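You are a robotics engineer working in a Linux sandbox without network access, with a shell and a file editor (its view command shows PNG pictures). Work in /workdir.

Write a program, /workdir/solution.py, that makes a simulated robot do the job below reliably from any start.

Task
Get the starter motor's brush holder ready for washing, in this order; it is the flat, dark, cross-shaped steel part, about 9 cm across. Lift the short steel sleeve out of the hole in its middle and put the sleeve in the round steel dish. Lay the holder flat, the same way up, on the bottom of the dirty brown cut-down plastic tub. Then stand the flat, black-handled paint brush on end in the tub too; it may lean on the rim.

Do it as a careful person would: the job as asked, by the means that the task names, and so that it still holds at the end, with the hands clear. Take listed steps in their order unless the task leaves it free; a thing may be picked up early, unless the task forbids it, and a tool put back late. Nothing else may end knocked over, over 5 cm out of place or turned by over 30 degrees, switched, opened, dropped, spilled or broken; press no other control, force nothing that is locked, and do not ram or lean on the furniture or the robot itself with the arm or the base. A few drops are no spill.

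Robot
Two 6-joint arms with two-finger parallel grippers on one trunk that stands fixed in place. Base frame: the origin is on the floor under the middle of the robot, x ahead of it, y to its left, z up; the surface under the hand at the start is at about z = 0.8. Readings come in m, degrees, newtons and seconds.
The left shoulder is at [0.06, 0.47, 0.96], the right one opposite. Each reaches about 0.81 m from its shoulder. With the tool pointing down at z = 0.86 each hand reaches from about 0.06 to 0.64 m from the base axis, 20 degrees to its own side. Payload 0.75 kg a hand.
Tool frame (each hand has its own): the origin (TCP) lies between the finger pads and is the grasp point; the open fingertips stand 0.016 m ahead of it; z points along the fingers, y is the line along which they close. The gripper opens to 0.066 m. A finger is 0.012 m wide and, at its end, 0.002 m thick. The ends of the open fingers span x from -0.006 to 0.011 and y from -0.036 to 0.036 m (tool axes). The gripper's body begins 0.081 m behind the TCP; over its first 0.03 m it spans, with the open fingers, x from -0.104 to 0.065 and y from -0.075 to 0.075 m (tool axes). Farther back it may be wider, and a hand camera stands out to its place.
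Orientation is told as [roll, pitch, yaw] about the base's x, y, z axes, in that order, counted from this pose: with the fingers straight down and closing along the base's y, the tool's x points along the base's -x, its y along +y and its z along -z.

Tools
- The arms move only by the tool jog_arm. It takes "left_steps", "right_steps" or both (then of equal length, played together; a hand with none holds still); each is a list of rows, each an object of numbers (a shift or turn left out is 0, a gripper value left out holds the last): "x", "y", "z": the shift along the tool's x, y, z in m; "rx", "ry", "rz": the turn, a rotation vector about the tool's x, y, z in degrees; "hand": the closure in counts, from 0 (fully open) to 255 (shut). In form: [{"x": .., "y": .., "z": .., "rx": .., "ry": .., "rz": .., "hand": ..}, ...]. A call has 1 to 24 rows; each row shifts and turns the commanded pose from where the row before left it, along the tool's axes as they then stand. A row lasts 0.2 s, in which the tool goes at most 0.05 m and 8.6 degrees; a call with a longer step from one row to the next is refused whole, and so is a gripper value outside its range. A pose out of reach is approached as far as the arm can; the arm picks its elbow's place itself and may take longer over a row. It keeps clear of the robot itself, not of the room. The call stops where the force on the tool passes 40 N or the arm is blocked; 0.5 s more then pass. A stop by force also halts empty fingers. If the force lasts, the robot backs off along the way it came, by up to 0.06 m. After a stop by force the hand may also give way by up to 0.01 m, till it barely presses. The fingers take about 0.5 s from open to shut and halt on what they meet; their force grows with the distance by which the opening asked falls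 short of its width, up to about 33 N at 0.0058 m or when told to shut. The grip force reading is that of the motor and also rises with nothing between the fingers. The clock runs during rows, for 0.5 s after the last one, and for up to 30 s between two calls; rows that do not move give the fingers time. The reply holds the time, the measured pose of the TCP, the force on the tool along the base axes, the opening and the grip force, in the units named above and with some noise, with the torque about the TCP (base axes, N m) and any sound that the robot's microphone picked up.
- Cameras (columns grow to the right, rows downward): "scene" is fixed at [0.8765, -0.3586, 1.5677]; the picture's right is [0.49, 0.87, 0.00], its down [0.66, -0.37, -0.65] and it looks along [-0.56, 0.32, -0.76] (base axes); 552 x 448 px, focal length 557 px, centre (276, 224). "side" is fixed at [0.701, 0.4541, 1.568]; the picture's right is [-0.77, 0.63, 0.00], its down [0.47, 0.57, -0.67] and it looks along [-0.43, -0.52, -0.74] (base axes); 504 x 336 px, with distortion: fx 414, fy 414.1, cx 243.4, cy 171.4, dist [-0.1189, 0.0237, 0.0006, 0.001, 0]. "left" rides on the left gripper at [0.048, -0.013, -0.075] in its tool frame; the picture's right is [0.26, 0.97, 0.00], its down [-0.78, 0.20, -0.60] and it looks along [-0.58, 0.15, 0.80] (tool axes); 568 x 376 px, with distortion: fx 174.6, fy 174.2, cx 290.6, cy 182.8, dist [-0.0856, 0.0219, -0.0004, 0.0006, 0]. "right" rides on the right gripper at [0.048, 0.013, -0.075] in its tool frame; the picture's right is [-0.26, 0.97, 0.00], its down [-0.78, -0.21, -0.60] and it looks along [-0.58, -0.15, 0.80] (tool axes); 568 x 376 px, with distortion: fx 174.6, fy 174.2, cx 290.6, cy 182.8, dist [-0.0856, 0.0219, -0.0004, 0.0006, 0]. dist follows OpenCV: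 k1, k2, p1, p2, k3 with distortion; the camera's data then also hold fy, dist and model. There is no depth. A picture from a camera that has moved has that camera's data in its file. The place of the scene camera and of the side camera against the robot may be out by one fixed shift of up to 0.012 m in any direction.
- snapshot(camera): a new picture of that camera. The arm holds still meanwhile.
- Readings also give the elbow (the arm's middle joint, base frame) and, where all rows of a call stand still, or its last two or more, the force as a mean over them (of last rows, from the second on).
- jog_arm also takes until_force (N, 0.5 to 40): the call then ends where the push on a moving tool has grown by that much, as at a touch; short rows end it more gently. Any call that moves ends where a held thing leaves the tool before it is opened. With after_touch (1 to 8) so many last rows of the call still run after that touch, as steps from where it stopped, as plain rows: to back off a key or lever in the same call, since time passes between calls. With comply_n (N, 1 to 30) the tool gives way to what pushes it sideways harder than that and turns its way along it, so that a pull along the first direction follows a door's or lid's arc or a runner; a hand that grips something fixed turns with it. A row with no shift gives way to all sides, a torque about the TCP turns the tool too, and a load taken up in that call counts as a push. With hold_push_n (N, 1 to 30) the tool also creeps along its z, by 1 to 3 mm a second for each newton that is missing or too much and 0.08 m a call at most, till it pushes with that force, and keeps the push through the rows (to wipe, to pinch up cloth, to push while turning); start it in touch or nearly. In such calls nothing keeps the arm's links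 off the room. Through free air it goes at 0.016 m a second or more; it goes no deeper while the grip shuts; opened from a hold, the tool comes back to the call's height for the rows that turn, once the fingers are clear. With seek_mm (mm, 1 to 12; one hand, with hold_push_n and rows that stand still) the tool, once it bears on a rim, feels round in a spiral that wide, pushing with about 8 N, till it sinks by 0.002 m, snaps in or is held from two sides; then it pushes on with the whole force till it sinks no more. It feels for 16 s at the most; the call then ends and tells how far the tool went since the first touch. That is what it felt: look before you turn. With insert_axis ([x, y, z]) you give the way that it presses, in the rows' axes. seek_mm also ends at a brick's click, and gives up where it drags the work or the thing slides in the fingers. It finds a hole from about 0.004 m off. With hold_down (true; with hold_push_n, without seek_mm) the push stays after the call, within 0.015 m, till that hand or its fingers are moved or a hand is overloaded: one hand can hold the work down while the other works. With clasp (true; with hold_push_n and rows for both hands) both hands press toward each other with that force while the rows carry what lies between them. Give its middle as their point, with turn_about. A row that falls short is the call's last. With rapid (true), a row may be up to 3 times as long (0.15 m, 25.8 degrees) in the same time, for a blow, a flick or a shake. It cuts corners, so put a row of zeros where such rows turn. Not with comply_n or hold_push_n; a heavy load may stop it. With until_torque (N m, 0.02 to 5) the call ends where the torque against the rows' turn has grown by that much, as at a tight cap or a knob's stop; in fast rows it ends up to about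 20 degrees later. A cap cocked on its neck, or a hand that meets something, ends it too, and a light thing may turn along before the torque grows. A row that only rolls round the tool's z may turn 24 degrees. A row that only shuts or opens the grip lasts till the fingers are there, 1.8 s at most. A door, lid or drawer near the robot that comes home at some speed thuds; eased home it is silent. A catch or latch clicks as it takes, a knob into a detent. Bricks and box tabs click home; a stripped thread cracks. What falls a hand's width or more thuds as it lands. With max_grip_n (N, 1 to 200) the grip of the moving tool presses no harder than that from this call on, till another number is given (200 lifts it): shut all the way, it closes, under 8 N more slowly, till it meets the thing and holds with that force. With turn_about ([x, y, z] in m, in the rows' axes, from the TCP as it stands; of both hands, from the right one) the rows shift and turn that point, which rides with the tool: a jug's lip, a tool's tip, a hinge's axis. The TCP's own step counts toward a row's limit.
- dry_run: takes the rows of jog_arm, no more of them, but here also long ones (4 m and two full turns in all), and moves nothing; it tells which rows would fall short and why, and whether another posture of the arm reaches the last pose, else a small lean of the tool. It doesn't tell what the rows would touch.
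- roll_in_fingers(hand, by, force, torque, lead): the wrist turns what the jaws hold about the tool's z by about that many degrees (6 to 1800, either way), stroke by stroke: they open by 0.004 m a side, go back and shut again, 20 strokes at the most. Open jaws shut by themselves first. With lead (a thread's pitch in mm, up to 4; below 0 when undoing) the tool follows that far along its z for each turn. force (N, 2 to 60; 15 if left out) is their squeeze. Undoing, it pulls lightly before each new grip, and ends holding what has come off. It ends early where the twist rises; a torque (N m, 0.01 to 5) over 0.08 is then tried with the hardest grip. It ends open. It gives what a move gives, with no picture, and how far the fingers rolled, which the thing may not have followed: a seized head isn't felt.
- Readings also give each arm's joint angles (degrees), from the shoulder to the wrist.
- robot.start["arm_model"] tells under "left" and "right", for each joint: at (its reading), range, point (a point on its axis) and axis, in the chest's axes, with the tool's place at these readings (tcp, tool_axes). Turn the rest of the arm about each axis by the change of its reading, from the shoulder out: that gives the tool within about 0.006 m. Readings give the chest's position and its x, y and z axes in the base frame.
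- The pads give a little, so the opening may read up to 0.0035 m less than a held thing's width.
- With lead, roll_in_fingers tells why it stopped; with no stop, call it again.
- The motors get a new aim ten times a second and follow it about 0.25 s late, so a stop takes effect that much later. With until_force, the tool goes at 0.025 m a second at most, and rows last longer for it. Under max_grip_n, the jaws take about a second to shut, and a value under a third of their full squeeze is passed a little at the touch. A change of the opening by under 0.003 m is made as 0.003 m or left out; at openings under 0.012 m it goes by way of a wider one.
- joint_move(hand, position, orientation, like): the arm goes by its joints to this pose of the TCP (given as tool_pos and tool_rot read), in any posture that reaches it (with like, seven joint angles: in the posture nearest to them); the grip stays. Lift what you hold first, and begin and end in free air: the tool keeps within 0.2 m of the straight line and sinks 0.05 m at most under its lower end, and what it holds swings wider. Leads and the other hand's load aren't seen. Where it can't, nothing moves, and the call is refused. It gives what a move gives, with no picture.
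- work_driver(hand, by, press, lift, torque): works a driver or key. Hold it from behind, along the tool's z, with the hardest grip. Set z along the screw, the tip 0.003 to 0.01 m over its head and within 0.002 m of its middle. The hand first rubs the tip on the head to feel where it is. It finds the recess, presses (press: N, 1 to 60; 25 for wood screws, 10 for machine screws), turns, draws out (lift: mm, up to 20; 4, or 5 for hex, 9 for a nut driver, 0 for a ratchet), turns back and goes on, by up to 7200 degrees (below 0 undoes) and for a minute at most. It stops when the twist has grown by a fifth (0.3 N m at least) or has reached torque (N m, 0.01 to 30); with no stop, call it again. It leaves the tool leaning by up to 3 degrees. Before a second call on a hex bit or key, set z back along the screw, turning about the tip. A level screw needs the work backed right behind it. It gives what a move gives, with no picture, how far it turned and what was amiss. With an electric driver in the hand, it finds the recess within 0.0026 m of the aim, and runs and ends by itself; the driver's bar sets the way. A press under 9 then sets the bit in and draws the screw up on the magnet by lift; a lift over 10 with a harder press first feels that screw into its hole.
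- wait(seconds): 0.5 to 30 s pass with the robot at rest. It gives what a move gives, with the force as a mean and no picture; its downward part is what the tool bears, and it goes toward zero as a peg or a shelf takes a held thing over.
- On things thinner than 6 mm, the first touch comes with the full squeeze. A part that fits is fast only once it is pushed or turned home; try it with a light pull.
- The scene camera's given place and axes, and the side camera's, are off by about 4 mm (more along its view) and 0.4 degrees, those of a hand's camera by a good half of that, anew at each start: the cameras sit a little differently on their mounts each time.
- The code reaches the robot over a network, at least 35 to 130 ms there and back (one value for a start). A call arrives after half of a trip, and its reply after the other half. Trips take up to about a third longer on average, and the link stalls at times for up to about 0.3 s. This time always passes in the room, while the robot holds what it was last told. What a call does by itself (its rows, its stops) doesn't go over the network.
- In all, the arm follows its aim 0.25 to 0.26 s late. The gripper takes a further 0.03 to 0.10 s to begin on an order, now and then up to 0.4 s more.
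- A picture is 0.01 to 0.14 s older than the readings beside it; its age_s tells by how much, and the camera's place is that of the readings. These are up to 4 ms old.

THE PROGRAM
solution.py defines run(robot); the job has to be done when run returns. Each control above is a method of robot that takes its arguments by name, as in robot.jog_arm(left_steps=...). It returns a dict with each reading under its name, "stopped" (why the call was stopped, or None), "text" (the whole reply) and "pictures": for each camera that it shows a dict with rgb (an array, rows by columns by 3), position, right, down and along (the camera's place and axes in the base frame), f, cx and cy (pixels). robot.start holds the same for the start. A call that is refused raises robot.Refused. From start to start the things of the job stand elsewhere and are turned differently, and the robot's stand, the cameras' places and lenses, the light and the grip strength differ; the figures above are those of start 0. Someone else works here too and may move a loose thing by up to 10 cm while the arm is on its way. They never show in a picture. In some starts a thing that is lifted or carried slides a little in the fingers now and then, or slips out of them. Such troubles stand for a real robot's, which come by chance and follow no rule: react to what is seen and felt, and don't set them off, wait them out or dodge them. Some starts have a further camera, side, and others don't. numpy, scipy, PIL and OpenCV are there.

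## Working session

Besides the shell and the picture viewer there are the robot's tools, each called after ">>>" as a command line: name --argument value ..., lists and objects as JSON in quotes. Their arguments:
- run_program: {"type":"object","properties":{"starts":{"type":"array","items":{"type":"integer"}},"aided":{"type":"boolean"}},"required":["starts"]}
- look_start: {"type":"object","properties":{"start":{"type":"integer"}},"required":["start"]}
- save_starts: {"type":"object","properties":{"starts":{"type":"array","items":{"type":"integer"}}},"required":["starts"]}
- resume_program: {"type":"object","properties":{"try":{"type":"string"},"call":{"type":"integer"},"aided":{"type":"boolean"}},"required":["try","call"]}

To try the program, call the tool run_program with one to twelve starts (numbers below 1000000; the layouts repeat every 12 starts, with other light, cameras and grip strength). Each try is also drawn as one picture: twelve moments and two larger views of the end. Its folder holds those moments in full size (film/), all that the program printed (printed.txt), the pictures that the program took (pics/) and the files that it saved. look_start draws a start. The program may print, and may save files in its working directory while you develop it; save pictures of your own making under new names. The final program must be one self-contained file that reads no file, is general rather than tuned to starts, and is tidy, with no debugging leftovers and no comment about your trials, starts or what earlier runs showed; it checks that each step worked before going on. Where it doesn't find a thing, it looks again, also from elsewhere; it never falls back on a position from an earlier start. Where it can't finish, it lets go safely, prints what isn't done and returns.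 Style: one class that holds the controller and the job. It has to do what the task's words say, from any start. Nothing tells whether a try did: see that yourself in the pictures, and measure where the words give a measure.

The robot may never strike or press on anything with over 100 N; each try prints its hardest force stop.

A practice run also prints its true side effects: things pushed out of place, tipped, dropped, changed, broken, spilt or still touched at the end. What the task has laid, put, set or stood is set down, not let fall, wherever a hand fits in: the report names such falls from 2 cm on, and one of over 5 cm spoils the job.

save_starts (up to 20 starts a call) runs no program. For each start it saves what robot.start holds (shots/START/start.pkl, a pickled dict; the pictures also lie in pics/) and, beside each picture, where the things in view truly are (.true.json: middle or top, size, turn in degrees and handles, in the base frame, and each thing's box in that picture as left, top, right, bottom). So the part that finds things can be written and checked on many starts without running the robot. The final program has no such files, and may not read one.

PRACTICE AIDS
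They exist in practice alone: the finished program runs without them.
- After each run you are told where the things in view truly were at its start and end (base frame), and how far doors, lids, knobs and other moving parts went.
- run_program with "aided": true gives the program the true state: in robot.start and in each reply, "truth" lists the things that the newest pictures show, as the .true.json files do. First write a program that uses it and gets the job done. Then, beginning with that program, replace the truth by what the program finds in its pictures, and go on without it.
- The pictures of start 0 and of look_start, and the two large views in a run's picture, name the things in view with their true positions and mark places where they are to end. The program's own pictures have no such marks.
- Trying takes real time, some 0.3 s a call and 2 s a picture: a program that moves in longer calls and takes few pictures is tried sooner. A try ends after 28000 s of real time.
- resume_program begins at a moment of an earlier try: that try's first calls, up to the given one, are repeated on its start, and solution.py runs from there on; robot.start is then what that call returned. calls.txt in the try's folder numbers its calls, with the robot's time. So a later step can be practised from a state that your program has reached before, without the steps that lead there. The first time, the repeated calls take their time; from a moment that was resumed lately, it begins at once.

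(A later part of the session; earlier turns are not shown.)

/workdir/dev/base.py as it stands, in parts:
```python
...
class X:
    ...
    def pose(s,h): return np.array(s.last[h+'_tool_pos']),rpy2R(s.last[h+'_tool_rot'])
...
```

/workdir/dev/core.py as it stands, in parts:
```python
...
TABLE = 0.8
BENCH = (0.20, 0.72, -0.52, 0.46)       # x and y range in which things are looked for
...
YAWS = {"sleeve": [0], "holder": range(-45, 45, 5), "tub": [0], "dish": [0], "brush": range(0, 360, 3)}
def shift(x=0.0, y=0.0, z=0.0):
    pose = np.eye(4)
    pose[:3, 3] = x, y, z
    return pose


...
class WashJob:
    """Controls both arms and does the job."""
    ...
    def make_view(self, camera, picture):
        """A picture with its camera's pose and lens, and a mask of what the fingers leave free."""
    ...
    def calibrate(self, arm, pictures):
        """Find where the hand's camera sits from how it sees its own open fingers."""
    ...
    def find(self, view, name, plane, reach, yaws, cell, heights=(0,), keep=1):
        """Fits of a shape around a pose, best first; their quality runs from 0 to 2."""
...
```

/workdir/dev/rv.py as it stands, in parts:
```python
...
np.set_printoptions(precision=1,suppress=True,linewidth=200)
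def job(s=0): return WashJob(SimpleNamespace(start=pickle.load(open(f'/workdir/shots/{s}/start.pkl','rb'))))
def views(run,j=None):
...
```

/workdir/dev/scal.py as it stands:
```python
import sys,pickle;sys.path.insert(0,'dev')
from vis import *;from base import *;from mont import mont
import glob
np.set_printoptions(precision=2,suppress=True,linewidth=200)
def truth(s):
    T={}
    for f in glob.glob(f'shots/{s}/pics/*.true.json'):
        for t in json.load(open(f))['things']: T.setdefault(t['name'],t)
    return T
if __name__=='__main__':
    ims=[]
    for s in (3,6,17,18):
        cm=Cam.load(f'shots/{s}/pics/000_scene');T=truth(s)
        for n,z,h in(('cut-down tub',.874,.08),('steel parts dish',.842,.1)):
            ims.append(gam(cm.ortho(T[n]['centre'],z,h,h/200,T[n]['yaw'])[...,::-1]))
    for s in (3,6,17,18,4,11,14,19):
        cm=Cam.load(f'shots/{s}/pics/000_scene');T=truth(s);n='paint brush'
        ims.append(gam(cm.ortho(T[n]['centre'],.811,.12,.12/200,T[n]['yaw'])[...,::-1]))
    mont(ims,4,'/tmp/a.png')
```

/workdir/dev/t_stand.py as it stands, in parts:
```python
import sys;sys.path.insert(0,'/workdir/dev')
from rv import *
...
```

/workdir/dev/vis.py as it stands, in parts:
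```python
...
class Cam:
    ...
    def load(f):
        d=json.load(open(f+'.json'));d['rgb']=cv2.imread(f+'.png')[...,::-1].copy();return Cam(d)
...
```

```bash
cd /workdir && grep -E "TRUE (holder|brush)|SETBACK|find (holder|brush)|ATTEMPT" runs/011_start13/log.txt | cut -c1-120 | head -42; cat dev/t_scene.py | head -30
```

```text
         TRUE holder [0.41, -0.1, 0.806] yaw -90.0 tilt 0 z [0.8, 0.813]
         TRUE brush [0.525, -0.329, 0.806] yaw 136.0 tilt 0 z [0.8, 0.813]
      find holder rall 0.44/0.84 [ 415.9 -124.   802.8] yaw 0.7 slope 0.3 next [0.93, 0.82] 0.8s
      find holder rall 0.53/1.00 [407.6 -99.5 801.3] yaw 0.5 slope 0.1 next [0.91, 0.89] 0.7s
      find brush rall 0.65/0.95 [ 531.2 -357.9  799.4] yaw 136.5 slope 0.3 next [1.06, 0.99] 2.8s
      find brush rall 0.53/0.76 [ 522.6 -331.5  796.7] yaw 135.8 slope 0.2 next [1.17, 1.1] 2.0s
ATTEMPT sleeve
      find holder r0.03 0.86/1.00 [405.8 -98.9 797.4] yaw -88.9 slope 1.0 next [] 0.1s
      find holder r0.03 0.80/0.99 [ 405.1 -100.1  797.2] yaw -89.2 slope 0.8 next [] 0.1s
      find holder r0.03 0.78/0.97 [ 404.9 -100.5  797. ] yaw -89.3 slope 0.7 next [] 0.1s
         TRUE holder [0.407, -0.1, 0.806] yaw -90.0 tilt 0 z [0.8, 0.813]
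         TRUE holder [0.406, -0.098, 0.806] yaw -90.0 tilt 0 z [0.8, 0.813]
ATTEMPT holder
      find holder r0.03 0.83/1.00 [ 403.6 -104.5  797.7] yaw -2.6 slope 1.4 next [] 0.1s
         TRUE holder [0.433, -0.139, 0.806] yaw -90.0 tilt 0 z [0.8, 0.813]
         TRUE holder [0.436, -0.144, 0.806] yaw -90.0 tilt 0 z [0.8, 0.813]
      find holder r0.03 0.20/0.53 [ 412.4 -105.5  809.6] yaw -8.9 slope 12.6 next [0.7] 0.1s
      find holder r0.14 0.78/1.00 [ 433.7 -151.5  796.8] yaw -2.8 slope 2.1 next [0.81, 0.68] 0.1s
SETBACK the holder has been moved
ATTEMPT holder
      find holder r0.03 0.82/1.00 [ 433.4 -149.8  797.4] yaw -2.7 slope 1.7 next [] 0.1s
      find holder r0.03 0.86/1.00 [ 435.8 -150.3  798.5] yaw -2.8 slope 2.4 next [] 0.1s
      find holder r0.03 0.68/0.97 [ 436.7 -149.4  799.4] yaw -2.8 slope 2.9 next [] 0.1s
         TRUE holder [0.437, -0.142, 0.807] yaw -89.0 tilt 0 z [0.8, 0.813]
         TRUE holder [0.437, -0.143, 0.829] yaw -90.0 tilt 1 z [0.822, 0.836]
         TRUE holder [0.438, -0.145, 0.894] yaw -90.0 tilt 2 z [0.887, 0.902]
         TRUE holder [0.515, -0.113, 0.896] yaw -68.0 tilt 3 z [0.888, 0.905]
         TRUE holder [0.525, -0.086, 0.883] yaw -68.0 tilt 1 z [0.876, 0.89]
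         TRUE holder [0.528, -0.088, 0.839] yaw -68.0 tilt 1 z [0.832, 0.847]
         TRUE holder [0.536, -0.082, 0.823] yaw -68.0 tilt 1 z [0.816, 0.83]
         TRUE holder [0.539, -0.079, 0.811] yaw -68.0 tilt 1 z [0.804, 0.818]
      find holder r0.03 0.71/1.00 [535.9 -81.6 802.2] yaw 20.3 slope 2.1 next [] 0.1s
ATTEMPT brush
      find brush r0.03 0.62/0.79 [ 522.5 -322.2  799. ] yaw 134.9 slope 1.9 next [] 0.1s
      find brush r0.14 0.63/0.78 [ 522.4 -322.2  798.8] yaw 134.9 slope 1.9 next [1.09, 0.98] 0.5s
SETBACK the brush has been moved
ATTEMPT brush
      find brush r0.03 0.68/0.99 [ 521.4 -323.7  793.9] yaw 135.2 slope 0.4 next [] 0.2s
      find brush r0.03 0.71/0.80 [ 523.6 -326.5  798.4] yaw 134.7 slope 2.1 next [] 0.2s
      find brush r0.03 0.70/0.88 [ 525.5 -326.9  798.6] yaw 134.3 slope 2.5 next [] 0.2s
         TRUE brush [0.526, -0.327, 0.807] yaw 136.0 tilt 1 z [0.8, 0.814]
         TRUE brush [0.524, -0.328, 0.831] yaw 136.0 tilt 0 z [0.824, 0.838]
import sys,pickle,time;sys.path.insert(0,'dev')
from core import *
from scal import truth
np.set_printoptions(precision=1,suppress=True,linewidth=200)
NM={'holder':'brush holder','tub':'cut-down tub','dish':'steel parts dish','brush':'paint brush'}
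for s in map(int,sys.argv[1:]):
    st=pickle.load(open(f'shots/{s}/start.pkl','rb'));j=WashJob(SimpleNamespace(start=st));T=truth(s)
    o=[]
    for h,a in j.arms.items():
        sh=j.calibrate(a,[st['pictures'][h]]);o.append(f"{h} {sh:.2f} {a.mount[:3,3]*1e3} ik {np.abs(j.inverse(a,j.hand(a))-j.joints(a)).max():.2f}")
    print(s,*o)
    for c in j.fixed_cameras:
        v=j.make_view(c,st['pictures'][c]);o=[];t0=time.time()
        for n,yaws in(('holder',range(0,90,5)),('tub',[0]),('dish',[0]),('brush',np.arange(0,360,3))):
            R=j.search(v,j.shapes[n],shift(z=TABLE),BENCH,yaws,0.002)
            F=[(sc,*j.refine(v,j.shapes[n],p,[.02,.02,.004,.5,.5,10])) for sc,p in R]
            err=lambda p:np.hypot(*(p[:2,3]-T[NM[n]]['centre'][:2]))
            g=[f for f in F if err(f[1])<.03];b=[f for f in F if err(f[1])>=.03]
            o.append(f"{n} "+(f"{g[0][0]:.2f}/{g[0][2]:.2f} e{err(g[0][1])*1e3:2.0f}" if g else 'MISSING      ')+(f" x{b[0][0]:.2f}/{max(f[2] for f in b):.2f}" if b else ' '*11)+(f" y{wrap(bearing(g[0][1][:2,0])-T[NM[n]]['yaw']):.0f}" if g and n=='brush' else ''))
        print(f'   {c:5s}',' | '.join(o),f'{time.time()-t0:.1f}s')
```

```bash
cd /workdir && cat > dev/t_survey.py <<'E'
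import sys,pickle,time;sys.path.insert(0,'/workdir/dev')
from core import *
from scal import truth
NM={'holder':'brush holder','tub':'cut-down tub','dish':'steel parts dish','brush':'paint brush'}
for s in map(int,sys.argv[1:]):
    st=pickle.load(open(f'/workdir/shots/{s}/start.pkl','rb'));j=WashJob(SimpleNamespace(start=st));T=truth(s)
    for h,a in j.arms.items(): j.calibrate(a,[st['pictures'][h]])
    V={c:j.make_view(c,p) for c,p in st['pictures'].items()};o=[]
    for n in('dish','tub','holder','brush'):
        t=n[0]+':'
        for c in('scene','side','left','right'):
            if c not in V: t+='    -    ';continue
            F=j.find(V[c],n,shift(z=TABLE),BENCH,YAWS[n],.002,keep=4)
            err=lambda f:np.hypot(*(f.pose[:2,3]-T[NM[n]]['centre'][:2]))
            g=max([f.quality for f in F if err(f)<.04],default=0);b=max([f.quality for f in F if err(f)>=.04 and (n in('dish',) or all(np.hypot(*(f.pose[:2,3]-T[NM[k]]['centre'][:2]))>r for k,r in(('dish',.0745),('tub',.0555)) if k!=n))],default=0)
            t+=f' {g*100:3.0f}/{b*100:3.0f} '
        o.append(t)
    print(f'{s:2d}','|'.join(o),flush=True)
E
(python dev/t_survey.py 0 1 2 3 4 5 6 7 8 9 > /tmp/a.txt &  python dev/t_survey.py 10 11 12 13 14 15 16 17 18 19 > /tmp/b.txt; wait); cat /tmp/a.txt /tmp/b.txt
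```

```text
 0 d: 171/ 82  181/125  168/138  100/107 |t: 186/  0  187/112  156/  0    0/112 |h: 172/ 97  163/ 94    0/ 85  162/ 95 |b: 138/105  151/117    0/120  168/ 83 
 1 d: 183/ 98  146/ 96  174/ 90  101/128 |t: 187/ 97  164/ 80   79/  0  155/106 |h: 127/ 67  154/ 78    0/ 91  168/ 96 |b: 145/ 97  145/107    0/115  132/100 
 2 d: 160/ 96  162/118  178/  0  164/115 |t: 183/  0  183/112    0/ 91    0/144 |h: 164/ 86  158/ 91  173/ 89  164/ 83 |b: 142/106  144/112  173/128  150/101 
 3 d: 190/103  154/ 94  169/115  114/103 |t: 186/  0  159/ 90  144/ 68  116/118 |h: 171/ 75  152/ 90  157/ 84  168/ 83 |b: 155/ 97  136/110  166/114  152/116 
 4 d: 179/ 94  142/ 95  165/113   81/138 |t: 191/ 81  180/  0  138/ 89  173/ 90 |h: 170/ 82  157/ 89  160/ 92  106/ 91 |b: 152/ 88  128/114    0/110  149/112 
 5 d: 176/ 93  172/ 94  171/102    0/117 |t: 188/ 77  183/ 92  120/ 94  167/ 82 |h: 173/ 83  162/ 99  167/ 93    0/ 84 |b: 145/116  143/120  148/112  150/114 
 6 d: 178/ 99  158/ 96  170/  0  178/ 94 |t: 192/  0  172/  0  105/ 91    0/ 95 |h: 169/ 81  158/ 89  165/ 87  164/ 89 |b: 162/ 95    0/111  178/112  157/105 
 7 d: 177/ 97  138/104  164/100  137/ 96 |t: 188/ 88  165/ 94  107/  0   92/ 78 |h: 128/ 77  128/ 75  158/ 95  160/ 77 |b: 163/105    0/101  169/116    0/114 
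 8 d: 162/ 94  147/ 89  177/ 99   82/114 |t: 193/ 81  148/ 89  115/114  130/ 90 |h: 176/ 86  129/ 81  161/101  101/ 81 |b: 172/  0  125/133    0/116  135/103 
 9 d: 176/ 85  155/  0  183/110    0/106 |t: 188/  0  176/ 78  144/133   92/ 92 |h: 147/ 78  136/ 95    0/ 90  158/ 73 |b: 151/ 96  145/112  163/102  153/120 
10 d: 180/ 99  162/ 92  185/ 91   28/ 90 |t: 183/ 95  178/ 96    0/ 85   85/107 |h: 139/ 87  161/ 88    0/ 96  169/ 88 |b: 149/123  144/107    0/111  154/104 
11 d: 165/ 89  150/ 92  165/132    0/108 |t: 188/ 80  176/  0  154/102    0/153 |h: 168/ 83  162/101    0/104  150/  0 |b: 150/ 93  139/107  162/115    0/130 
12 d: 156/ 90  177/ 92  167/128  108/103 |t: 182/ 72  183/ 85  149/ 85    0/ 94 |h: 169/ 79  159/102    0/ 94  159/ 68 |b: 153/110  133/102    0/117  161/102 
13 d: 180/ 98  155/100  167/ 94    0/ 97 |t: 188/  0  179/ 83   81/  0   88/ 74 |h: 128/ 93  153/ 91    0/ 94  165/ 91 |b: 160/106  129/117    0/109    0/113 
14 d: 156/ 93  146/ 94  151/  0  172/102 |t: 189/ 85  173/ 87   29/ 95  119/ 91 |h: 165/ 74  137/102  173/ 80  159/ 91 |b: 114/101  141/118  169/131  149/108 
15 d: 174/ 80  148/ 96  170/107  100/128 |t: 192/ 84  170/ 80  141/ 63  173/104 |h: 169/ 85  149/106  167/ 89  162/100 |b: 164/101    0/121  158/121  139/131 
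16 d: 175/101  153/ 92  171/100  131/132 |t: 185/ 69  183/ 98  115/100  165/ 94 |h: 166/ 63  130/ 88  157/ 87  108/ 78 |b: 151/100  150/112  108/111  149/107 
17 d: 180/ 86  138/ 98  182/ 65    0/118 |t: 188/ 71  178/ 87   87/ 98  138/ 87 |h: 170/ 72  155/101  168/ 89  172/ 94 |b: 150/105  138/121  150/123  161/114 
18 d: 181/ 91  135/102  181/ 89  185/103 |t: 193/  0  177/115  121/ 83    0/ 88 |h: 174/ 88  146/ 93  167/ 91  151/ 80 |b: 161/ 99    0/117  181/124  150/118 
19 d: 177/ 92  177/ 86  161/ 29  128/100 |t: 186/ 67  191/ 74    0/ 86  127/ 90 |h: 171/ 93  165/ 94  165/104  168/ 75 |b: 151/104  161/105  168/111    0/120 
```

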